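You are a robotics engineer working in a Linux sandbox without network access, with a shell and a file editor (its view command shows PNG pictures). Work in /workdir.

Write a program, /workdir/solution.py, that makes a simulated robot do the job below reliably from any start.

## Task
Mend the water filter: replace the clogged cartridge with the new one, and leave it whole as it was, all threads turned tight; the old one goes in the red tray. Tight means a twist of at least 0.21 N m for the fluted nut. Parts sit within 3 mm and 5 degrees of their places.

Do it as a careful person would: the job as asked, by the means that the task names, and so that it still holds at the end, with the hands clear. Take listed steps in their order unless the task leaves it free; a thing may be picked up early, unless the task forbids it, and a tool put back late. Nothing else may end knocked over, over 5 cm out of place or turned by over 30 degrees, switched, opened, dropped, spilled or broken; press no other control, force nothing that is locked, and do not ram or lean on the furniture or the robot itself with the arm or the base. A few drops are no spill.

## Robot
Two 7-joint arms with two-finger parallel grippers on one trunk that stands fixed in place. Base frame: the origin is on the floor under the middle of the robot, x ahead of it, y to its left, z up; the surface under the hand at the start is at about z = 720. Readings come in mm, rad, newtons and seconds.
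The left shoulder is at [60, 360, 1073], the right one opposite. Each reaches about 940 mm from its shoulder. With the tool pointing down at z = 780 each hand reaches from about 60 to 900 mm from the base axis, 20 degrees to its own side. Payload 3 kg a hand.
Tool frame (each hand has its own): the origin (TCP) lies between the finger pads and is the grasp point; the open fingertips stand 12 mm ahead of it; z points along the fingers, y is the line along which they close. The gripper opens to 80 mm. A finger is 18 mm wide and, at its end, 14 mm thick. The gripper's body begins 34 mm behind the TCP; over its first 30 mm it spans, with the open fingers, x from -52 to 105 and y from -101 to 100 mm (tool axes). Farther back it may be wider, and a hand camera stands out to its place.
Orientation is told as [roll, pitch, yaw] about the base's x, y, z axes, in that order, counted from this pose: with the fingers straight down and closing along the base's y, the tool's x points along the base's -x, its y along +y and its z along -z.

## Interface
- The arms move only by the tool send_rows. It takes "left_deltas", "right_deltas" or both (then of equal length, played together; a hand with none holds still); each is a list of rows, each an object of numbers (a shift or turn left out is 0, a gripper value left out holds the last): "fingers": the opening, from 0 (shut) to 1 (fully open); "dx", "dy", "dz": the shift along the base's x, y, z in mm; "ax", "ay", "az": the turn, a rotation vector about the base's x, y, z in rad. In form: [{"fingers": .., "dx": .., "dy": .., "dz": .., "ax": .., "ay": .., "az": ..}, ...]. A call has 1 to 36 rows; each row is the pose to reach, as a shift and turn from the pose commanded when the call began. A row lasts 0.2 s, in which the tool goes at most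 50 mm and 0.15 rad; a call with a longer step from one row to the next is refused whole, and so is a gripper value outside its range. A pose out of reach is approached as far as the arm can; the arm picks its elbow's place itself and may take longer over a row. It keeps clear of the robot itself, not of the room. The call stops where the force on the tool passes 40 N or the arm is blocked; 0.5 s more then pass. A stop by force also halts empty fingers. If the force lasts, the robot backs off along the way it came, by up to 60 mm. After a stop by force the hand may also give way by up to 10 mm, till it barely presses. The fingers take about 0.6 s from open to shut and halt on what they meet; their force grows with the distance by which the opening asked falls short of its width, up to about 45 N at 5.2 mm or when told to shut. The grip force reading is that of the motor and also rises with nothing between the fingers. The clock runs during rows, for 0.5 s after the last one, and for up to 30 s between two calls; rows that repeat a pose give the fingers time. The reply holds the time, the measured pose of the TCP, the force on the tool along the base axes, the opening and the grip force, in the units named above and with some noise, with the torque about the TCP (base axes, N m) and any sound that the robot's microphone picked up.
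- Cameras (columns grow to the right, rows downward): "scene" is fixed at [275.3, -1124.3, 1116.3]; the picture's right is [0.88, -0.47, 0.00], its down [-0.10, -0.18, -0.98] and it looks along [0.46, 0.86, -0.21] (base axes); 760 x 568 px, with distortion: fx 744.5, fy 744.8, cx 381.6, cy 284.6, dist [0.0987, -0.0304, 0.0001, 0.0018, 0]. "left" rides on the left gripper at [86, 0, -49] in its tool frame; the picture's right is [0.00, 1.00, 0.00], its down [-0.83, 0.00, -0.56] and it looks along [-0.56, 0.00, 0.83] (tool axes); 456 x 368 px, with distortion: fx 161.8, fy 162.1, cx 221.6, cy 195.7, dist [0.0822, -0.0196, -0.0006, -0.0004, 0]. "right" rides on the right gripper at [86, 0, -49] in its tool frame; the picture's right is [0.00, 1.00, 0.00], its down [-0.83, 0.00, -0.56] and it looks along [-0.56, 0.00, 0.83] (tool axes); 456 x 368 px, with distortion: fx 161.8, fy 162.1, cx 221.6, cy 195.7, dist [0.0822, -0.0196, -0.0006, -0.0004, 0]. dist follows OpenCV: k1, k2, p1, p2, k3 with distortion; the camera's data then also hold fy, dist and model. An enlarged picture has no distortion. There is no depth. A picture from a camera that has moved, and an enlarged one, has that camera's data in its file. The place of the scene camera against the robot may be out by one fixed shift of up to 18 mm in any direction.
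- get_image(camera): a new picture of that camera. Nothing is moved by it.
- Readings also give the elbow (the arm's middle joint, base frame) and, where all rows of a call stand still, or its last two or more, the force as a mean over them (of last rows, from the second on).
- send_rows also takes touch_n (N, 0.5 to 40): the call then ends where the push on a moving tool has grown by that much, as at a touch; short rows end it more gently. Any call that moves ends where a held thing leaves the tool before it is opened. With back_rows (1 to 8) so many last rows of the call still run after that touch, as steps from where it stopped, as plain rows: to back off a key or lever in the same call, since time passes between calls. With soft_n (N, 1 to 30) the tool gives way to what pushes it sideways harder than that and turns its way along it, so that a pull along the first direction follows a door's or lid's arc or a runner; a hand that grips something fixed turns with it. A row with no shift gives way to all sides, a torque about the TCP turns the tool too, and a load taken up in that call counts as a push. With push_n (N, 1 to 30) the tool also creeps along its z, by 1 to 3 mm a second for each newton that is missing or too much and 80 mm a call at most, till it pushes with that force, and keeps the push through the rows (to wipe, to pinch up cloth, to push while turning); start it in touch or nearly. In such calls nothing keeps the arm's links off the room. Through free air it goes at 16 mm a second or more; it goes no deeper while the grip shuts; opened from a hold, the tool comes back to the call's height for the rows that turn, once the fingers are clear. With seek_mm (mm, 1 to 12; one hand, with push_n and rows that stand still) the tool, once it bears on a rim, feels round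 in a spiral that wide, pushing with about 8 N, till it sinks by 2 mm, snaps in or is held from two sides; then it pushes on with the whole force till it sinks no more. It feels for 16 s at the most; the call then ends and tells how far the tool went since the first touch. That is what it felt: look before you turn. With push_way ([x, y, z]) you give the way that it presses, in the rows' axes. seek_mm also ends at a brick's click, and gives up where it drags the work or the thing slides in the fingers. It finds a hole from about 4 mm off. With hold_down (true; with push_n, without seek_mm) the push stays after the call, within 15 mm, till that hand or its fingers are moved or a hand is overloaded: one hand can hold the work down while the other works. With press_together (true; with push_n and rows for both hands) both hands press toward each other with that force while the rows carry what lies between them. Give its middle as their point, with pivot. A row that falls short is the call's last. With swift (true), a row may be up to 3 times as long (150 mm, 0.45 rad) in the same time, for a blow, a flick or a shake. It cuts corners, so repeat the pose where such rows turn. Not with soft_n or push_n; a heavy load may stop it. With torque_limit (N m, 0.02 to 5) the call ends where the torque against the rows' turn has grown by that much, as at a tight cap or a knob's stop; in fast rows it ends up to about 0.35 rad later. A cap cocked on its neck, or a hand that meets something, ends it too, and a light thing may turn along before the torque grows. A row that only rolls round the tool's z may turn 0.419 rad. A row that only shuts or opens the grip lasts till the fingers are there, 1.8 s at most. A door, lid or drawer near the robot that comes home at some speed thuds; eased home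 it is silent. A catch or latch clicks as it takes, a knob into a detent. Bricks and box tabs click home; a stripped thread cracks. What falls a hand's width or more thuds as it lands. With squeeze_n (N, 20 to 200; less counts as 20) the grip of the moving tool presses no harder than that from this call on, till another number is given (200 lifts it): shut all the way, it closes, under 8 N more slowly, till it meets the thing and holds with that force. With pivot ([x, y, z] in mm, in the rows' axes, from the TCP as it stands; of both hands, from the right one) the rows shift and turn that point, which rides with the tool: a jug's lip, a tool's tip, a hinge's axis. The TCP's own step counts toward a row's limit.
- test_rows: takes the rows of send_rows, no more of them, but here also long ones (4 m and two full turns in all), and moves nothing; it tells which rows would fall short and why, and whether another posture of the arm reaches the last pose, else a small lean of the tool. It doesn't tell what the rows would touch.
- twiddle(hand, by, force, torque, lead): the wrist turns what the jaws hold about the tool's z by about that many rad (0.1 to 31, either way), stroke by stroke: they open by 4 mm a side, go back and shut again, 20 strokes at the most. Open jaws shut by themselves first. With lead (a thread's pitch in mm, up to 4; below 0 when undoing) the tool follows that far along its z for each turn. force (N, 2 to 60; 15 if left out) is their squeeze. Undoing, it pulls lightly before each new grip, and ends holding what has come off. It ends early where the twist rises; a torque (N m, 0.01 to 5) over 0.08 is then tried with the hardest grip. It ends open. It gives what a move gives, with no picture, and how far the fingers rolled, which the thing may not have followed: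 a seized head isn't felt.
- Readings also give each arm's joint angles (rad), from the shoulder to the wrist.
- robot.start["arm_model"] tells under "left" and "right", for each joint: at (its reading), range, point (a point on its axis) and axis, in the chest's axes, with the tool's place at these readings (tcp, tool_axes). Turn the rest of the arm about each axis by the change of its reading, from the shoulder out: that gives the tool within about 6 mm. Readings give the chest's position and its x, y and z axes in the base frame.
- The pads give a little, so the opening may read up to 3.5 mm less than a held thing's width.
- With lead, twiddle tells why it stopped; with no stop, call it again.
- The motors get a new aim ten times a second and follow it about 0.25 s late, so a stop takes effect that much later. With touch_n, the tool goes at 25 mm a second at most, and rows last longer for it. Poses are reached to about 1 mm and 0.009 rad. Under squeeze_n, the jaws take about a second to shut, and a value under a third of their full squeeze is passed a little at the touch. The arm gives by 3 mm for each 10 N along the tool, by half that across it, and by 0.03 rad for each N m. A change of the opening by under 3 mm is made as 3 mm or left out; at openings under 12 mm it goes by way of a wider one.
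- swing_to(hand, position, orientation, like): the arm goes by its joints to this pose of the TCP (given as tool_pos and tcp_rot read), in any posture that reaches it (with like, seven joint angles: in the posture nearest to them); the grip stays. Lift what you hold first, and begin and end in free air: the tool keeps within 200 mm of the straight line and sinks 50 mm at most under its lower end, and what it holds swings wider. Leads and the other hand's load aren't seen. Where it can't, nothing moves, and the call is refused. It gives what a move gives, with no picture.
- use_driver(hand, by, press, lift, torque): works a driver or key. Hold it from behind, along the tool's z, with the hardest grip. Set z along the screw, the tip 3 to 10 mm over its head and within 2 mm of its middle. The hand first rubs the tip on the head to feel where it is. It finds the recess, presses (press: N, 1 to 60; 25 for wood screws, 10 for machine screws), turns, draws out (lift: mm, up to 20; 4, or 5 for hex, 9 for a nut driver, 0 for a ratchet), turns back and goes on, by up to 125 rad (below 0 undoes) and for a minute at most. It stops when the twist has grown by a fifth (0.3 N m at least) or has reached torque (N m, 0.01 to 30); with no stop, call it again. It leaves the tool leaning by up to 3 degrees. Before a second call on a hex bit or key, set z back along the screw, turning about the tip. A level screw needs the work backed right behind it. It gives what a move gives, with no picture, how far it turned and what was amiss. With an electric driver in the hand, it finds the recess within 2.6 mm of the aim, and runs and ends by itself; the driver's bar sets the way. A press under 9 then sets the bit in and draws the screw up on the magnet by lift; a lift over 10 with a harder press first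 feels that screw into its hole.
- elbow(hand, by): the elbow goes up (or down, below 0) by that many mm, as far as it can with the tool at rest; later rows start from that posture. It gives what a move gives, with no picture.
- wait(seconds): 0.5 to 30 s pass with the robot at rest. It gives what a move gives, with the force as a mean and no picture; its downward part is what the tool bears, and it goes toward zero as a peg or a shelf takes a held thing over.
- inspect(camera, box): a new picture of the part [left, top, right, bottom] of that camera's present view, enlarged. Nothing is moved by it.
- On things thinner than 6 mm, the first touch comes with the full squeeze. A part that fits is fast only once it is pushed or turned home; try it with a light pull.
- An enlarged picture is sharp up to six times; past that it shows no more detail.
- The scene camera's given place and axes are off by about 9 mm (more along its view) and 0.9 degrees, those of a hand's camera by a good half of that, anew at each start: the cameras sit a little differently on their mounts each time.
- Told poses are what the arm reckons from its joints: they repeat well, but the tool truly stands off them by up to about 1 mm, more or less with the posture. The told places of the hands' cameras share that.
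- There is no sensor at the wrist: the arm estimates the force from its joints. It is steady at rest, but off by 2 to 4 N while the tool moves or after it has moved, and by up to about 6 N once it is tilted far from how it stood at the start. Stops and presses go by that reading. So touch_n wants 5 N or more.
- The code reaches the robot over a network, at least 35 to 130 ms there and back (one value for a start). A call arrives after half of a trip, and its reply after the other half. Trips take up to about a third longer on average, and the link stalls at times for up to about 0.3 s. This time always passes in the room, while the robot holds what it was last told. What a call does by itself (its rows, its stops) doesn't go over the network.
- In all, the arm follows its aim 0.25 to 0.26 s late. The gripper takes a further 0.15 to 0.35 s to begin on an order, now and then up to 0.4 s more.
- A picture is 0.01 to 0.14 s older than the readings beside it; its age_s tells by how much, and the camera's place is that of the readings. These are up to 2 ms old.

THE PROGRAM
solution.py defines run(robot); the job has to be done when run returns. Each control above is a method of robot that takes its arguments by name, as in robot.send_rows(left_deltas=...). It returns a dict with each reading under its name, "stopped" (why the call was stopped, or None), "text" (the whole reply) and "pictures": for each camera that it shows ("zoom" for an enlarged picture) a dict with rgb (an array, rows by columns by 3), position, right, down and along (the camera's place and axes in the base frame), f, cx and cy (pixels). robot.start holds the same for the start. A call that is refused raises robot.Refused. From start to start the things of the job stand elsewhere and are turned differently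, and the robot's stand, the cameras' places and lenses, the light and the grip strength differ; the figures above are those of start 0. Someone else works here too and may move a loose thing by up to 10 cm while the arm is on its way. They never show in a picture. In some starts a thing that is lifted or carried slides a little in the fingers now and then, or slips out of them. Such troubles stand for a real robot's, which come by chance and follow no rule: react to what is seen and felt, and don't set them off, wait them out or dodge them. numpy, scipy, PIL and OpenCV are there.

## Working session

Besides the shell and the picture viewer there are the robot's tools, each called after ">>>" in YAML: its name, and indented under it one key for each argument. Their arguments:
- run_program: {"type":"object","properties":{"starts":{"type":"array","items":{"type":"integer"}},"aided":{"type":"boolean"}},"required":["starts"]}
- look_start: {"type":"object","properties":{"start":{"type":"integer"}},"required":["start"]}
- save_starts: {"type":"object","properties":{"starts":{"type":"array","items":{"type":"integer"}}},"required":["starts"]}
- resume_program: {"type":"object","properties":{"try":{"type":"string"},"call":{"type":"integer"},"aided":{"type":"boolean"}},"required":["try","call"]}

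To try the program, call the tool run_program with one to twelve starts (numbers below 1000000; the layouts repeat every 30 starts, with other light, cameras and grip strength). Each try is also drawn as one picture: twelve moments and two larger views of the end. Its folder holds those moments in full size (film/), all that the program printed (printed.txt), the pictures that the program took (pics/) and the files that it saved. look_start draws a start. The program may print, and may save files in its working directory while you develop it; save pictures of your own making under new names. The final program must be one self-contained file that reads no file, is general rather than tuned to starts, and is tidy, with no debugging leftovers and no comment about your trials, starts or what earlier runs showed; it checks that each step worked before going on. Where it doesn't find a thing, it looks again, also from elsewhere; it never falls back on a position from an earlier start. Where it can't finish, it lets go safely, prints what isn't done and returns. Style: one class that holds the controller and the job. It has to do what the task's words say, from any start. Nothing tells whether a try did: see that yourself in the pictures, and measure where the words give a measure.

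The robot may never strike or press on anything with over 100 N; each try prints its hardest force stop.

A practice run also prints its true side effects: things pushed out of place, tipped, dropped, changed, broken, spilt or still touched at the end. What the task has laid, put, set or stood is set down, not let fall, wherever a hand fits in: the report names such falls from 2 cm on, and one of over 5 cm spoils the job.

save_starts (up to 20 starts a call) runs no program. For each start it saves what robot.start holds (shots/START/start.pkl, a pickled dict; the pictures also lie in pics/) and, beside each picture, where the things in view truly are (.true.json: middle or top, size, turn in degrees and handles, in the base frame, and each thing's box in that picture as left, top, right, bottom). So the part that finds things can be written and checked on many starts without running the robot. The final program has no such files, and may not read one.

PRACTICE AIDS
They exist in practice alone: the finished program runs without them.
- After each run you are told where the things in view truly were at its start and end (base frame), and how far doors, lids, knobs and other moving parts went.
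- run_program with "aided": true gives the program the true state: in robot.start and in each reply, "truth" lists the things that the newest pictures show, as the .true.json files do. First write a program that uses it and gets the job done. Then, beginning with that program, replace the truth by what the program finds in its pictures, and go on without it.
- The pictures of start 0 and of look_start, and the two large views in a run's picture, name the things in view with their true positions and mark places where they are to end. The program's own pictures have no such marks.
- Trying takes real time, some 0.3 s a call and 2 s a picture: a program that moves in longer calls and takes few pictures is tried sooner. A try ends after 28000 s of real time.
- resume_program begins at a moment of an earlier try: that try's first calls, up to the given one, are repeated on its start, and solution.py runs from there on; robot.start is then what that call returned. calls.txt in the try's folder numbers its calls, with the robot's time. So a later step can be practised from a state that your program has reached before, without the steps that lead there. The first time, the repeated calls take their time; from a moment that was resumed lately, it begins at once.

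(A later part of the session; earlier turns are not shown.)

```bash
cd /workdir && ls -la . dev runs | head -100 && cat dev/vis.py
```

```text
.:
total 48
drwxr-xr-x  7 agent agent 4096 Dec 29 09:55 .
drwxr-xr-x 22 root  root  4096 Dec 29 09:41 ..
drwxr-xr-x  2 agent agent 4096 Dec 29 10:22 dev
-rw-r--r--  1 agent agent  500 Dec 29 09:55 mk.py
-rw-r--r--  1 agent agent  733 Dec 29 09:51 mont.py
drwxr-xr-x  2 agent agent 4096 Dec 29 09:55 pics
drwxr-xr-x 21 agent agent 4096 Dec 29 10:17 runs
drwxr-xr-x 32 agent agent 4096 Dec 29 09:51 shots
-rw-r--r--  1 agent agent 4335 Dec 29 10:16 solution.py
drwxr-xr-x  3 agent agent 4096 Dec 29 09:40 start0
-rw-r--r--  1 agent agent  555 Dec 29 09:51 tab.py

dev:
total 100
drwxr-xr-x 2 agent agent  4096 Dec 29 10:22 .
drwxr-xr-x 7 agent agent  4096 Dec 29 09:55 ..
-rw-r--r-- 1 agent agent  3068 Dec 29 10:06 base.py
-rw-r--r-- 1 agent agent  2060 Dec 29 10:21 cal010.pkl
-rw-r--r-- 1 agent agent  1267 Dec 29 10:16 collect1.py
-rw-r--r-- 1 agent agent   750 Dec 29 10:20 dims.py
-rw-r--r-- 1 agent agent   881 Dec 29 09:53 e1.py
-rw-r--r-- 1 agent agent  1666 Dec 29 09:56 e2.py
-rw-r--r-- 1 agent agent  1282 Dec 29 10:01 e3.py
-rw-r--r-- 1 agent agent  1393 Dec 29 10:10 e4.py
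-rw-r--r-- 1 agent agent  1163 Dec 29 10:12 e5.py
-rw-r--r-- 1 agent agent  2251 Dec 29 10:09 kin.py
-rw-r--r-- 1 agent agent   920 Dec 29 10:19 off.py
-rw-r--r-- 1 agent agent  1351 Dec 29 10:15 rect.py
-rw-r--r-- 1 agent agent   792 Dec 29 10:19 t1.py
-rw-r--r-- 1 agent agent   621 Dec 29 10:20 t2.py
-rw-r--r-- 1 agent agent  1364 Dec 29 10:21 t3.py
-rw-r--r-- 1 agent agent  1659 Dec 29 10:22 t4.py
-rw-r--r-- 1 agent agent 17188 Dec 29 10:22 vis.py
-rw-r--r-- 1 agent agent  4175 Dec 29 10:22 vis2.py

runs:
total 84
drwxr-xr-x 21 agent agent 4096 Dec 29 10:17 .
drwxr-xr-x  7 agent agent 4096 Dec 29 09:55 ..
drwxr-xr-x  4 agent agent 4096 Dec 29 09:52 003_start17
drwxr-xr-x  4 agent agent 4096 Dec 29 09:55 004_start17
drwxr-xr-x  4 agent agent 4096 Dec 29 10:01 005_start17
drwxr-xr-x  4 agent agent 4096 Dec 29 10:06 006_start17
drwxr-xr-x  4 agent agent 4096 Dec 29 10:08 007_start17
drwxr-xr-x  4 agent agent 4096 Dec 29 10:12 008_start17
drwxr-xr-x  4 agent agent 4096 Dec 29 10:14 009_start17
drwxr-xr-x  4 agent agent 4096 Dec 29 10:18 010_start0
drwxr-xr-x  4 agent agent 4096 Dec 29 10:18 010_start12
drwxr-xr-x  4 agent agent 4096 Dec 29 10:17 010_start13
drwxr-xr-x  4 agent agent 4096 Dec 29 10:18 010_start16
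drwxr-xr-x  4 agent agent 4096 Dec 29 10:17 010_start19
drwxr-xr-x  4 agent agent 4096 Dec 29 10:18 010_start2
drwxr-xr-x  4 agent agent 4096 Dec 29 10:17 010_start22
drwxr-xr-x  4 agent agent 4096 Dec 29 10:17 010_start26
drwxr-xr-x  4 agent agent 4096 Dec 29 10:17 010_start5
drwxr-xr-x  4 agent agent 4096 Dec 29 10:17 010_start7
drwxr-xr-x  4 agent agent 4096 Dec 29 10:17 010_start8
drwxr-xr-x  4 agent agent 4096 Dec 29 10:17 010_start9
import itertools
from types import SimpleNamespace

import cv2
import numpy as np
from scipy.ndimage import gaussian_filter1d
from scipy.spatial.transform import Rotation

UP = np.array([0.0, 0.0, 1.0])
TABLE = 720.0

SHAPES = {
    "base": [(65.6, 3, 19.4, "solid"), (36, 27.6, 35.8, "solid"), (30.7, 36, 36, "hole"),
             (4, 28, 163, "solid"), (3, 164, 164, "hole")],
    "old": [(22, 0, 7.4, "solid"), (21.9, 7.4, 77.6, "solid"), (22, 77.6, 85, "solid"), (6.7, 85, 85, "hole")],
    "cap": [(19, 0, 9, "solid"), (12, 9, 14, "solid"), (5, 14, 14, "hole")],
    "housing": [(29, 0, 100, "clear"), (29, 100, 108, "solid"), (17, 108, 124, "solid"),
                (5, 124, 124, "hole")],
    "nut": [(9, 0, 6, "solid"), (14.9, 6.5, 15.8, "solid"), (4.5, 16.7, 16.7, "hole")],
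}
SHAPES["new"] = SHAPES["old"]
SEATS = {"base": 0, "old": 28, "new": 28, "cap": 113, "housing": 28, "nut": 152}
SPOUT = np.array([(54, 30), (64, 48), (75, 58), (85, 70), (85, 84), (85, 98), (85, 110), (90, 121),
                  (100, 125), (110, 125), (120, 125), (130, 124)], float)
INLET_ANGLE = np.radians(100)
WORK_CENTRE, WORK_HALF = (730, -50), (310, 650)
ALL_ROUND = range(0, 360, 45)
PROBES = {
    "filter": [("pale", 1.0, 53, [23], range(-120, 121, 20)), ("table", 0.7, 80, [5], range(-120, 121, 20)),
               ("black", 1.0, 8, [167], ALL_ROUND), ("blue", 0.7, 24, [135], range(-90, 91, 30))],
    "new": [("pale", 1.5, 22, [18, 32, 46, 60, 70], [-40, 0, 40]), ("table", 0.7, 31, [10, 40, 75], [-90, 90]),
            ("blue", 0.2, 15, [85], ALL_ROUND), ("blue", 0.2, 22, [3, 81], [-30, 0, 30])],
    "old": [("brown", 1.5, 22, [18, 32, 46, 60, 70], [-40, 0, 40]), ("table", 0.4, 31, [10, 40, 75], [-90, 90]),
            ("blue", 0.2, 15, [85], ALL_ROUND), ("blue", 0.2, 22, [3, 81], [-30, 0, 30])],
    "housing": [("blue", 1.0, 23, [108], ALL_ROUND), ("blue", 1.0, 11, [124], ALL_ROUND),
                ("table", 0.7, 38, [104], range(60, 301, 30))],
    "cap": [("black", 1.5, 15, [8], ALL_ROUND), ("table", 1.0, 28, [5], ALL_ROUND)],
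    "nut": [("black", 1.5, 10, [13], ALL_ROUND), ("table", 1.0, 24, [10], ALL_ROUND)],
}


def unit(v):
    return v / np.maximum(np.linalg.norm(v, axis=-1, keepdims=True), 1e-9)


def turn(vector):
    return Rotation.from_rotvec(vector).as_matrix()


def stack(names):
    return [(r, lo + SEATS[n], hi + SEATS[n], c) for n in names for r, lo, hi, c in SHAPES[n]]


def project(pic, points):
    local = (points - pic.eye) @ pic.axes.T
    return pic.centre + pic.f * local[..., :2] / np.maximum(local[..., 2:], 1.0)


def sample(image, pixels, blend=cv2.INTER_LINEAR):
    flat = pixels.reshape(-1, 2).astype(np.float32)
    grid = np.resize(flat, (len(flat) // 1024 + 1, 1024, 2))
    values = cv2.remap(image, grid, None, blend, borderMode=cv2.BORDER_REPLICATE)
    return values.reshape((-1,) + image.shape[2:])[:len(flat)].reshape(pixels.shape[:-1] + image.shape[2:])


def hand_boxes(gap):
    """Opposite corners of the pads, the fingers and the palm in the tool frame."""
    boxes = [((-22, -100, -50), (22, 100, -33))]
    for side in (-1, 1):
        for (x0, y0, z0), (x1, y1, z1) in (((-10, -1, -10), (10, 15, 13)), ((-12, 5, -34), (12, 28, -10))):
            boxes.append(((x0, side * (y0 + gap / 2), z0), (x1, side * (y1 + gap / 2), z1)))
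    return np.array(boxes, float)


def hidden_by_hand(pic, points):
    start = (points - pic.tcp) @ pic.tool
    ray = (pic.eye - pic.tcp) @ pic.tool - start
    ray[np.abs(ray) < 1e-6] = 1e-6
    hidden = np.zeros(len(points), bool)
    for low, high in hand_boxes(pic.gap):
        a, b = (low - start) / ray, (high - start) / ray
        enter, leave = np.minimum(a, b).max(1), np.maximum(a, b).min(1)
        hidden |= (enter < leave) & (leave > 0)
    return hidden


def outline(pic, shape, foot, axis):
    """Points on the edges of a shape that the camera sees, and the edges' directions."""
    sight = pic.eye - foot
    eye_z = sight @ axis
    near = unit(sight - eye_z * axis + 1e-6)
    eye = np.array([sight @ near, 0, eye_z])
    points, tangents, tags = [], [], []
    for k, (r, lo, hi, colour) in enumerate(shape):
        angle = np.linspace(0, 2 * np.pi, int(14 * r ** 0.6), endpoint=False)
        for z in {lo, hi}:
            points.append(np.c_[r * np.cos(angle), r * np.sin(angle), z + 0 * angle])
            tangents.append(np.c_[-np.sin(angle), np.cos(angle), 0 * angle])
            tags += [(k, 1 if z == lo else 2)] * len(angle)
        if hi > lo and eye[0] > r:
            z = np.linspace(lo + 1, hi - 1, int((hi - lo) ** 0.8))
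            for side in (-1, 1):
                x = r * r / eye[0]
                points.append(np.c_[x + 0 * z, side * np.sqrt(r * r - x * x) + 0 * z, z])
                tangents.append(np.tile(UP, (len(z), 1)))
                tags += [(k, 0)] * len(z)
    points, tangents = np.vstack(points), np.vstack(tangents)
    ray = eye - points
    ray[np.abs(ray[:, 2]) < 1e-6, 2] = 1e-6
    seen = np.ones(len(points), bool)
    closest = -(points[:, :2] * ray[:, :2]).sum(1) / (ray[:, :2] ** 2).sum(1)
    for r, lo, hi, colour in shape:
        if colour not in ("hole", "clear"):
            a, b = (lo + 0.02 - points[:, 2]) / ray[:, 2], (hi - 0.02 - points[:, 2]) / ray[:, 2]
            enter, leave = np.maximum(np.minimum(a, b), 0), np.minimum(np.maximum(a, b), 1)
            nearest = points[:, :2] + np.clip(closest, enter, leave)[:, None] * ray[:, :2]
            seen &= (enter >= leave) | (np.linalg.norm(nearest, axis=1) > r - 0.05)
    basis = np.array([near, np.cross(axis, near), axis])
    points, tangents = foot + points @ basis, tangents @ basis
    pixels = project(pic, points)
    seen &= ((pixels > 4) & (pixels < pic.size - 5)).all(1) & ~hidden_by_hand(pic, points)
    points, tangents = points[seen], tangents[seen]
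    along = unit(project(pic, points + 0.1 * tangents) - pixels[seen])
    outline.tags = np.array(tags)[seen]
    return points, np.c_[-along[:, 1], along[:, 0]]


def edge_offsets(pic, points, normals, reach):
    """How far (mm) along each normal the nearest clear edge lies, and how clear it is (0 to 1)."""
    scale = pic.f / ((points - pic.eye) @ pic.axes[2])
    span = max(reach * np.median(scale), 2.0)
    steps = np.arange(-np.ceil(span) - 3, np.ceil(span) + 3.1, 0.5)
    along = np.c_[normals[:, 1], -normals[:, 0]]
    pixels = (project(pic, points)[:, None, None] + normals[:, None, None] * steps[:, None, None]
              + along[:, None, None] * np.arange(-2, 3)[:, None])
    profile = sample(pic.tone, pixels).mean(2)
    slope = 2 * np.linalg.norm(gaussian_filter1d(profile, 2.0, axis=1, order=1), axis=2)
    peak = np.zeros_like(slope, bool)
    peak[:, 1:-1] = (slope[:, 1:-1] >= slope[:, :-2]) & (slope[:, 1:-1] > slope[:, 2:])
    clarity = slope ** 2 / (slope ** 2 + pic.grain ** 2)
    merit = peak * (np.abs(steps) <= span) * clarity * slope ** 0.3 * np.exp(-(steps / span) ** 2)
    rows, best = np.arange(len(points)), np.clip(merit.argmax(1), 1, len(steps) - 2)
    a, b, c = (slope[rows, best + k] for k in (-1, 0, 1))
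    offset = steps[best] + 0.25 * np.clip((a - c) / np.minimum(a - 2 * b + c, -1e-9), -1, 1)
    return offset / scale, clarity[rows, best] * (merit[rows, best] > 0)


def edge_terms(pic, shape, foot, axis, reach):
    """Edge points, the direction in space that each one measures, its misfit (mm) and its weight."""
    points, normals = outline(pic, shape, foot, axis)
    offsets, clarity = edge_offsets(pic, points, normals, reach)
    local = (points - pic.eye) @ pic.axes.T
    senses = np.c_[normals, -(normals * local[:, :2]).sum(1) / local[:, 2]] @ pic.axes
    return points, senses, offsets, clarity


def robust_step(jacobian, offsets, clarity, width, drift, sigma):
    """Least-squares step that shuns outliers; drift is how far the unknowns are from their prior."""
    step = np.zeros(len(sigma))
    for _ in range(5):
        weight = clarity / (1 + ((offsets - jacobian @ step) / width) ** 2) ** 2 / 0.6 ** 2
        normal = jacobian.T @ (jacobian * weight[:, None]) + np.diag(sigma ** -2.0)
        step = np.linalg.solve(normal, jacobian.T @ (weight * offsets) - drift / sigma ** 2)
    return step


def edge_support(pic, points, normals):
    """Mean edge strength under each set of points."""
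    pixels = project(pic, points)
    xx, xy, yy = np.moveaxis(sample(pic.edges, pixels, cv2.INTER_NEAREST), -1, 0)
    nx, ny = normals.T
    across = nx * nx * xx + 2 * nx * ny * xy + ny * ny * yy
    return (np.maximum(4 * across - 3 * (xx + yy), 0) / (xx + yy + pic.grain ** 2)).mean(-1)


def fit_shape(pic, shape, foot, axis, shift, lean=0.0, hinge=None, pivot=None):
    """Pose of a shape in a close picture. It is sought within shift (x, y, z in mm) of foot,
    and within lean (rad) of axis, turned about the hinge through pivot."""
    shift = np.array(shift, float)
    pivot = foot if pivot is None else pivot
    hinge = np.array([0.0, 1.0, 0.0]) if hinge is None else hinge
    stride = max(1.0, (np.prod(2 * shift + 1) * (1 + lean / 0.012) / 12000) ** (1 / 3))
    grid = np.array(list(itertools.product(*(np.arange(-(s // stride), s // stride + 1) * stride
                                             for s in shift))))
    trials = []
    for angle in np.linspace(-lean, lean, 1 + 2 * int(lean / 0.02)):
        swing = turn(hinge * angle)
        start = pivot + swing @ (foot - pivot)
        points, normals = outline(pic, shape, start, swing @ axis)
        if len(points) < 30:
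            continue
        skip = slice(None, None, len(points) // 250 + 1)
        support = edge_support(pic, points[skip] + grid[:, None], normals[skip])
        trials.append((support.max(), start + grid[support.argmax()], swing @ axis))
    if not trials:
        return SimpleNamespace(foot=foot, axis=axis, score=0.0)
    _, found, way = max(trials, key=lambda t: t[0])
    sigma = np.r_[np.maximum(shift, 0.2), np.full(3, max(lean, 1e-5))]
    for reach in (1.5 * stride, 1.2, 0.8, 0.6, 0.6):
        points, senses, offsets, clarity = edge_terms(pic, shape, found, way, reach)
        jacobian = np.c_[senses, np.cross(points - found, senses)]
        step = robust_step(jacobian, offsets, clarity, reach / 2,
                           np.r_[found - foot, np.cross(axis, way)], sigma)
        found, way = found + step[:3], turn(step[3:]) @ way
    score = (clarity * (np.abs(offsets) < 0.4)).mean()
    return SimpleNamespace(foot=found, axis=way, score=score)


def aim(pic, error):
    """Places a picture's camera, given the error of its mount (shift and turn in its own axes)."""
    pic.eye = pic.told_eye + error[:3] @ pic.told_axes
    pic.axes = turn(error[3:]).T @ pic.told_axes


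def make_picture(raw, tcp, tool, gap, error):
    tone = np.log(raw["rgb"].astype(np.float32) + 20)
    soft = cv2.GaussianBlur(tone, (0, 0), 1.3)
    gx, gy = (cv2.Sobel(soft, cv2.CV_32F, *order, scale=1 / 8) for order in ((1, 0), (0, 1)))
    edges = np.dstack([(gx * gx).sum(2), (gx * gy).sum(2), (gy * gy).sum(2)])
    pic = SimpleNamespace(
        rgb=raw["rgb"], tone=tone, edges=cv2.GaussianBlur(edges, (0, 0), 1.0), grain=0.02,
        f=raw["f"], centre=np.array([raw["cx"], raw["cy"]]), size=np.array(tone.shape[1::-1]),
        told_eye=np.array(raw["position"], float),
        told_axes=np.array([raw["right"], raw["down"], raw["along"]], float),
        tcp=tcp, tool=tool, gap=gap)
    aim(pic, error)
    pic.clear = np.full(tone.shape[:2], 255, np.uint8)
    for low, high in hand_boxes(gap):
        corners = tcp + np.array(list(itertools.product(*zip(low, high)))) @ tool.T
        cv2.fillConvexPoly(pic.clear, cv2.convexHull(np.round(project(pic, corners)).astype(np.int32)), 0)
    return pic


def solve_mount(pics, shape, foot):
    """Error of a hand camera's mount, from several views of one upright shape."""
    sigma = np.array([5, 5, 5, 0.01, 0.01, 0.01, 20, 20, 1.0])
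    state = np.zeros(9)
    fits = [fit_shape(pic, shape, foot, UP, (16, 16, 10)) for pic in pics]
    terms = [edge_terms(pic, shape, fit.foot, UP, 0.6) for pic, fit in zip(pics, fits)]
    for round_ in range(8):
        rows, misses, weights = [], [], []
        for pic, fit, seen in zip(pics, fits, terms):
            if round_ == 0:
                points, senses, offsets, clarity = seen
                offsets, width = offsets + senses @ (fit.foot - foot), 3.0
            else:
                width = max(0.3, 1.2 - 0.2 * round_)
                points, senses, offsets, clarity = edge_terms(pic, shape, foot + state[6:], UP, 2 * width)
            rows.append(np.c_[-senses @ pic.axes.T, -np.cross(points - pic.eye, senses) @ pic.axes.T, senses])
            misses.append(offsets)
            weights.append(clarity)
        state += robust_step(np.vstack(rows), np.hstack(misses), np.hstack(weights), width, state, sigma)
        for pic in pics:
            aim(pic, state[:6])
    scores = [(w * (np.abs(m) < 0.4)).mean() for m, w in zip(misses, weights)]
    return state[:6], foot + state[6:], scores


def soft_step(x):
    return 0.5 + 0.5 * np.tanh(x)


def colour_maps(pic):
    """How well each pixel fits each colour, judged against the table's blue in the same picture."""
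    if not hasattr(pic, "colours"):
        red, green, blue = np.moveaxis(np.log(cv2.GaussianBlur(pic.rgb.astype(np.float32), (0, 0), 0.6) + 8), 2, 0)
        bluish = (red - blue < -0.25) & (red - blue > -1.0)
        if bluish.sum() < 500:
            bluish[:] = True
        warmth = red - blue - np.median((red - blue)[bluish])
        light = green - np.median(green[bluish])
        is_red = soft_step((red - green - 0.8) / 0.1)
        grey = soft_step((warmth - 0.28) / 0.08) * soft_step((1.05 - warmth) / 0.12)
        pic.colours = {
            "table": soft_step((0.2 - np.abs(warmth)) / 0.04) * soft_step((light + 0.8) / 0.1),
            "pale": grey * soft_step((light + 0.35) / 0.15),
            "black": soft_step((warmth - 0.15) / 0.1) * soft_step((-0.45 - light) / 0.12) * (1 - is_red),
            "blue": soft_step((-0.15 - warmth) / 0.08),
            "brown": soft_step((warmth - 0.7) / 0.12) * (1 - is_red) * soft_step((0.3 - light) / 0.1),
            "red": is_red}
    return pic.colours


def in_view(pic, points):
    pixels = project(pic, points)
    inside = ((pixels >= 0) & (pixels < pic.size - 1)).all(-1) & ((points - pic.eye) @ pic.axes[2] > 1)
    return inside & (sample(pic.clear, pixels, cv2.INTER_NEAREST) > 0)


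def colour_at(pic, colour, points):
    return sample(colour_maps(pic)[colour], project(pic, points))


def colour_score(pic, name, feet, axis):
    """For each place of a thing, how well the picture's colours fit it there (NaN if out of view)."""
    near = unit(pic.eye - feet - np.outer((pic.eye - feet) @ axis, axis) + 1e-6)
    side = np.cross(axis, near)
    total, weights = 0.0, 0.0
    for colour, weight, radius, heights, angles in PROBES[name]:
        z, a = np.array(list(itertools.product(heights, np.radians(angles)))).T[..., None]
        points = feet[:, None] + z * axis + radius * (np.cos(a) * near[:, None] + np.sin(a) * side[:, None])
        share = colour_at(pic, colour, points).mean(1)
        total = total + weight * np.where(in_view(pic, points).mean(1) > 0.7, np.log(0.1 + 0.9 * share), np.nan)
        weights += weight
    return np.exp(total / weights)


def table_grid(centre, half, step):
    x, y = np.meshgrid(*(c + np.arange(-h, h + 1, step) for c, h in zip(centre, half)), indexing="ij")
    return np.dstack([x, y, np.full(x.shape, TABLE)])


def find_tray(pic):
    """Middle and heading of the red tray, if the picture shows all of it."""
    grid = table_grid(WORK_CENTRE, WORK_HALF, 3) + 22 * UP
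    red = (colour_at(pic, "red", grid) > 0.5) & in_view(pic, grid)
    count, labels = cv2.connectedComponents(cv2.dilate(red.astype(np.uint8), np.ones((7, 7))))
    for k in range(1, count):
        cells = grid[red & (labels == k)][:, :2].astype(np.float32)
        middle, (a, b), angle = cv2.minAreaRect(cells)
        if 135 < max(a, b) < 190 and 98 < min(a, b) < 150 and len(cells) * 9 > 0.45 * a * b:
            return np.r_[middle, TABLE], np.radians(angle + (90 if a < b else 0))
    return None


def spout_points(foot, heading):
    return foot + np.outer(SPOUT[:, 0], [np.cos(heading), np.sin(heading), 0]) + np.outer(SPOUT[:, 1], UP)


def spout_score(pic, foot, heading):
    """How much a thin tube and the inlet stub stand out from the table at this heading."""
    tube = spout_points(foot, heading)[2:]
    pixels = project(pic, tube)
    along = unit(np.gradient(pixels, axis=0))
    across = np.c_[-along[:, 1], along[:, 0]] * pic.f / ((tube - pic.eye) @ pic.axes[2])[:, None]
    other = 1 - colour_maps(pic)["table"]
    inner = np.max([sample(other, pixels + k * across) for k in (-3, 0, 3)], axis=0)
    outer = np.max([sample(other, pixels + k * across) for k in (-11, 11)], axis=0)
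    stub = [foot + 11 * UP + 78 * np.array([np.cos(a), np.sin(a), 0])
            for a in heading + INLET_ANGLE + np.array([0, -0.2, 0.2])]
    pale = colour_at(pic, "pale", np.array(stub))
    return (inner * (1 - outer) * in_view(pic, tube)).mean() + 0.3 * pale[0] * (1 - pale[1:].max())
```

```bash
cd /workdir && cat dev/base.py dev/collect1.py dev/kin.py dev/off.py mk.py mont.py; nproc; free -g
```

```text
import numpy as np, cv2, pickle, json
from scipy.spatial.transform import Rotation as Rot
R0=np.diag([-1.,1.,-1.])
def ori(az=0,tilt=0,spin=0):
    return Rot.from_euler('z',az,degrees=True).as_matrix()@Rot.from_euler('y',-tilt,degrees=True).as_matrix()@R0@Rot.from_euler('z',spin,degrees=True).as_matrix()
class B:
    def __init__(s,robot):
        s.r=robot; s.last=dict(robot.start); s.n=0
        s.cams={c:(robot.start.get('pictures',{}).get(c) or robot.get_image(camera=c)['pictures'][c]) for c in('scene','left','right')}
        s.T={t['name']:t for t in robot.start.get('truth') or []}
    def upd(s,r,say=None):
        s.last.update(r)
        if say: print('--',say,'\n',s.brief(r))
        return r
    def brief(s,r,h=None):
        return ' | '.join(l.replace('right_','').replace('left_','') for l in r['text'].split('\n') if not l.startswith('chest') and 'elbow' not in l and 'allow' not in l and 'torque' not in l and not l.startswith(s.other))
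    other='zzz'
    def pose(s,h):
        return np.array(s.last[h+'_tool_pos'],float),Rot.from_euler('xyz',s.last[h+'_tcp_rot']).as_matrix()@R0
    def rows(s,h,p,R,v=30,w=0.12,f=None,hold=1):
        p0,Ra=s.pose(h)
        d=np.array(p,float)-p0; rv=Rot.from_matrix((Ra if R is None else R)@Ra.T).as_rotvec()
        n=int(max(1,np.ceil(np.linalg.norm(d)/v),np.ceil(np.linalg.norm(rv)/w)))
        n=min(n,36-hold)
        out=[]
        for k in list(range(1,n+1))+[n]*hold:
            row=dict(zip(('dx','dy','dz','ax','ay','az'),map(float,np.r_[d,rv]*k/n)))
            if f is not None: row['fingers']=f
            out.append(row)
        return out
    def go(s,h,p,R=None,v=30,w=0.12,f=None,say=None,hold=1,**kw):
        s.other='left' if h=='right' else 'right'
        r=s.upd(s.r.send_rows(**{h+'_deltas':s.rows(h,p,R,v,w,f,hold)},**kw),say)
        if r['stopped']: print('STOP',r['stopped'])
        return r
    def by(s,h,d,**kw):
        return s.go(h,s.pose(h)[0]+np.array(d,float),None,**kw)
    def grip(s,h,f,say=None,**kw):
        s.other='left' if h=='right' else 'right'
        return s.upd(s.r.send_rows(**{h+'_deltas':[{'fingers':f}]*2},**kw),say)
    def shot(s,cam,name,at=None,half=60):
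        if at is None:
            p=s.r.get_image(camera=cam)['pictures'][cam]
        else:
            if cam=='scene':
                c=s.cams['scene']; C=np.array(c['position']); M=np.array([c['right'],c['down'],c['along']]); W,H=760,568
            else:
                c=s.cams[cam]; P,R=s.pose(cam); C=P+R@np.array([86,0,-49.]); M=(R@np.array([[0,1,0],[-.83,0,-.56],[-.56,0,.83]]).T).T; W,H=456,368
            q=M@(np.array(at)-C); u=c['cx']+c['f']*q[0]/q[2]; v=c['cy']+c['f']*q[1]/q[2]; hw=half*c['f']/q[2]
            box=[max(0,u-hw*W/H),max(0,v-hw),min(W,u+hw*W/H),min(H,v+hw)]
            p=s.r.inspect(camera=cam,box=[int(round(b)) for b in box])['pictures']['zoom']
        cv2.imwrite(name+'.png',p['rgb'][...,::-1])
        pickle.dump({'pic':p,'read':{k:v for k,v in s.last.items() if k not in('pictures','arm_model')}},open(name+'.pkl','wb'))
        return p
SH={'left':np.array([60,360.]),'right':np.array([60,-360.])}
def run(robot):
    b=B(robot); Z=np.array([0,0,1.])
    c=np.array(b.T['fluted nut']['centre']); c[2]=720
    n=np.array(b.T['new cartridge']['centre']); n[2]=720
    json.dump(b.T,open('truth.json','w'))
    h=min(SH,key=lambda k:np.linalg.norm(c[:2]-SH[k])); o='left' if h=='right' else 'right'; sg=1 if h=='right' else -1
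    rad=lambda h,p:np.degrees(np.arctan2(*(p[:2]-SH[h])[::-1]))
    loc=lambda az,v:Rot.from_euler('z',az,degrees=True).apply(v)
    b.go(o,[480,400*sg,1080],ori(0),v=45)
    a=rad(h,c)
    for k,(d,yaw,tilt) in enumerate((((-20,0,290),0,0),((-20,35,235),-70,0),((-10,0,205),0,0),((-20,-30,235),80,0),((-30,0,240),150,0),((-45,30,230),0,40))):
        if k==5: b.go(h,c+loc(a,(-45,30,260)),ori(a),v=45,w=.145)
        b.go(h,c+loc(a,d),ori(a+sg*yaw,tilt),v=45,w=.145)
        b.shot(h,f'cal{k}',c+Z*130,62)
        if k==0: b.shot(h,'wide',c+Z*60,170)
    print(b.last[h+'_joint angles'])
    if h=='right':
        b.go(h,c+loc(a,(-45,30,300)),ori(a),v=45); b.go(h,[480,-400,1080],ori(0),v=45); h='left'
    a=rad(h,n)
    b.go(h,n+loc(a,(-90,0,260)),ori(a,30),v=45)
    b.go(h,n+loc(a,(-60,0,200)),ori(a,50),v=30,say='new')
    b.shot(h,'new',n+Z*45,75)
    b.shot(h,'newfull')
import numpy as np,pickle,json
from scipy.spatial.transform import Rotation as Rot
from base import ori
class Arm:
    def __init__(s,m,chest):
        s.at=np.array(m['at']); s.lo,s.hi=np.array(m['range']).T
        s.pt=np.array(m['point'])+chest; s.ax=np.array(m['axis']); s.ax/=np.linalg.norm(s.ax,axis=1)[:,None]
        s.tcp=np.array(m['tcp'])+chest; s.R=np.array(m['tool_axes']).T
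    def fk(s,q):
        R=np.eye(3);t=np.zeros(3);P=[];A=[]
        Rs=Rot.from_rotvec(s.ax*(q-s.at)[:,None]).as_matrix()
        for i in range(7):
            P.append(R@s.pt[i]+t);A.append(R@s.ax[i])
            t=t+R@(s.pt[i]-Rs[i]@s.pt[i]);R=R@Rs[i]
        return R@s.tcp+t,R@s.R,np.array(P),np.array(A)
    def ik(s,p,R,q,n=60):
        q=q.copy()
        for _ in range(n):
            x,Rx,P,A=s.fk(q)
            e=np.r_[p-x,300*Rot.from_matrix(R@Rx.T).as_rotvec()]
            if np.linalg.norm(e)<0.05: break
            J=np.r_[np.cross(A,x-P).T,300*A.T]
            d=J.T@np.linalg.solve(J@J.T+100*np.eye(6),e)
            d*=min(1,0.2/abs(d).max())
            q=np.clip(q+d,s.lo,s.hi)
        return q,np.linalg.norm(e)
def truth(s):
    T={}
    for c in ('scene','left','right'):
        for t in json.load(open(f'/workdir/shots/{s}/pics/000_{c}.true.json'))['things']: T[t['name']]=t
    return T
if __name__=='__main__':
    d=pickle.load(open('/workdir/shots/0/start.pkl','rb'))
    a=Arm(d['arm_model']['left'],np.array(d['chest position']))
    S=a.pt[0]
    print(S,[np.linalg.norm(a.pt[i]-a.pt[j]).round(1) for i,j in((0,3),(3,5),(5,6))],np.linalg.norm(a.tcp-a.pt[5]))
    for tilt,z in((0,733),(0,800),(0,885),(0,915),(0,1020),(20,1020),(30,800),(45,736),(45,800),(45,826),(45,980),(55,800),(55,980)):
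        q=a.at.copy()
        for r in range(600,1000,2):
            q,e=a.ik(np.array([60+r,360,z]),ori(0,tilt),q)
            if e>0.5: break
        print(tilt,z,r,q.round(2))
    for s in range(30):
        T=truth(s); o=[]
        for n,k in(('fluted nut','centre'),('new cartridge','centre'),('scrap','top')):
            p=np.array(T[n][k][:2]); o.append(f"{p} L{np.hypot(*(p-[60,360])):.0f} R{np.hypot(*(p-[60,-360])):.0f}")
        print(s,' | '.join(o),'spout',T['fluted nut']['yaw']+40,T.get('leaflet',{}).get('centre'))
import pickle,json,glob,sys,numpy as np,cv2
sys.path[:0]=['/workdir','/workdir/dev']
from mont import mont
from scipy.spatial.transform import Rotation as Rot
R0=np.diag([-1.,1,-1])
def load(V,f,err=np.zeros(6)):
    d=pickle.load(open(f,'rb')); r=d['read']; p=d['pic']
    h=min(('left','right'),key=lambda h:np.linalg.norm(np.array(r[h+'_tool_pos'])-p['position']))
    pic=V.make_picture(p,np.array(r[h+'_tool_pos']),Rot.from_euler('xyz',r[h+'_tcp_rot']).as_matrix()@R0,r[h+'_finger_gap'],err); pic.hand=h
    return pic
def draw(V,pic,shape,foot,axis,k=2,txt=''):
    im=cv2.resize(pic.rgb[...,::-1],None,fx=k,fy=k,interpolation=cv2.INTER_CUBIC)
    P,S,o,c=V.edge_terms(pic,shape,foot,axis,0.6)
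    for u,oo,cc in zip(V.project(pic,P),o,c):
        cv2.circle(im,tuple(int(x) for x in (u+.5)*k),1,(0,255,0) if cc>.5 and abs(oo)<.4 else (0,0,255),-1)
    cv2.putText(im,txt,(4,16),0,0.5,(0,255,255),1)
    return im
import sys,cv2,glob
from mont import mont
# usage: mk.py run cols width names...
d=sorted(glob.glob(f'runs/{sys.argv[1]}*'))[-1]
ims=[]
for n in sys.argv[4:]:
    for f in sorted(glob.glob(f'{d}/{n}.png')):
        i=cv2.imread(f); w=int(sys.argv[3]); i=cv2.resize(i,(w,int(i.shape[0]*w/i.shape[1])),interpolation=cv2.INTER_AREA if w<i.shape[1] else cv2.INTER_CUBIC)
        cv2.putText(i,f[len(d)+1:-4],(4,14),0,0.5,(0,255,255),1); ims.append(i)
cv2.imwrite('pics/v.png',mont(ims,int(sys.argv[2])))
import cv2,numpy as np,sys,pickle
def mont(ims,cols,w=None):
    if w: ims=[cv2.resize(i,(w,int(i.shape[0]*w/i.shape[1])),interpolation=cv2.INTER_AREA) for i in ims]
    H=max(i.shape[0] for i in ims);W=max(i.shape[1] for i in ims)
    rows=(len(ims)+cols-1)//cols
    o=np.zeros((rows*H,cols*W,3),np.uint8)
    for k,i in enumerate(ims): o[k//cols*H:k//cols*H+i.shape[0],k%cols*W:k%cols*W+i.shape[1]]=i
    return o
if __name__=='__main__':
  for b in range(2):
    ims=[]
    for s in range(15*b,15*b+15):
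        i=pickle.load(open(f'shots/{s}/start.pkl','rb'))['pictures']['scene']['rgb'][...,::-1].copy()
        cv2.putText(i,str(s),(10,40),0,1.4,(0,255,255),3); ims.append(i)
    cv2.imwrite(f'pics/m{b}.png',mont(ims,4,480))
2
               total        used        free      shared  buff/cache   available
Mem:               3           0           3           0           0           3
Swap:              0           0           0
```

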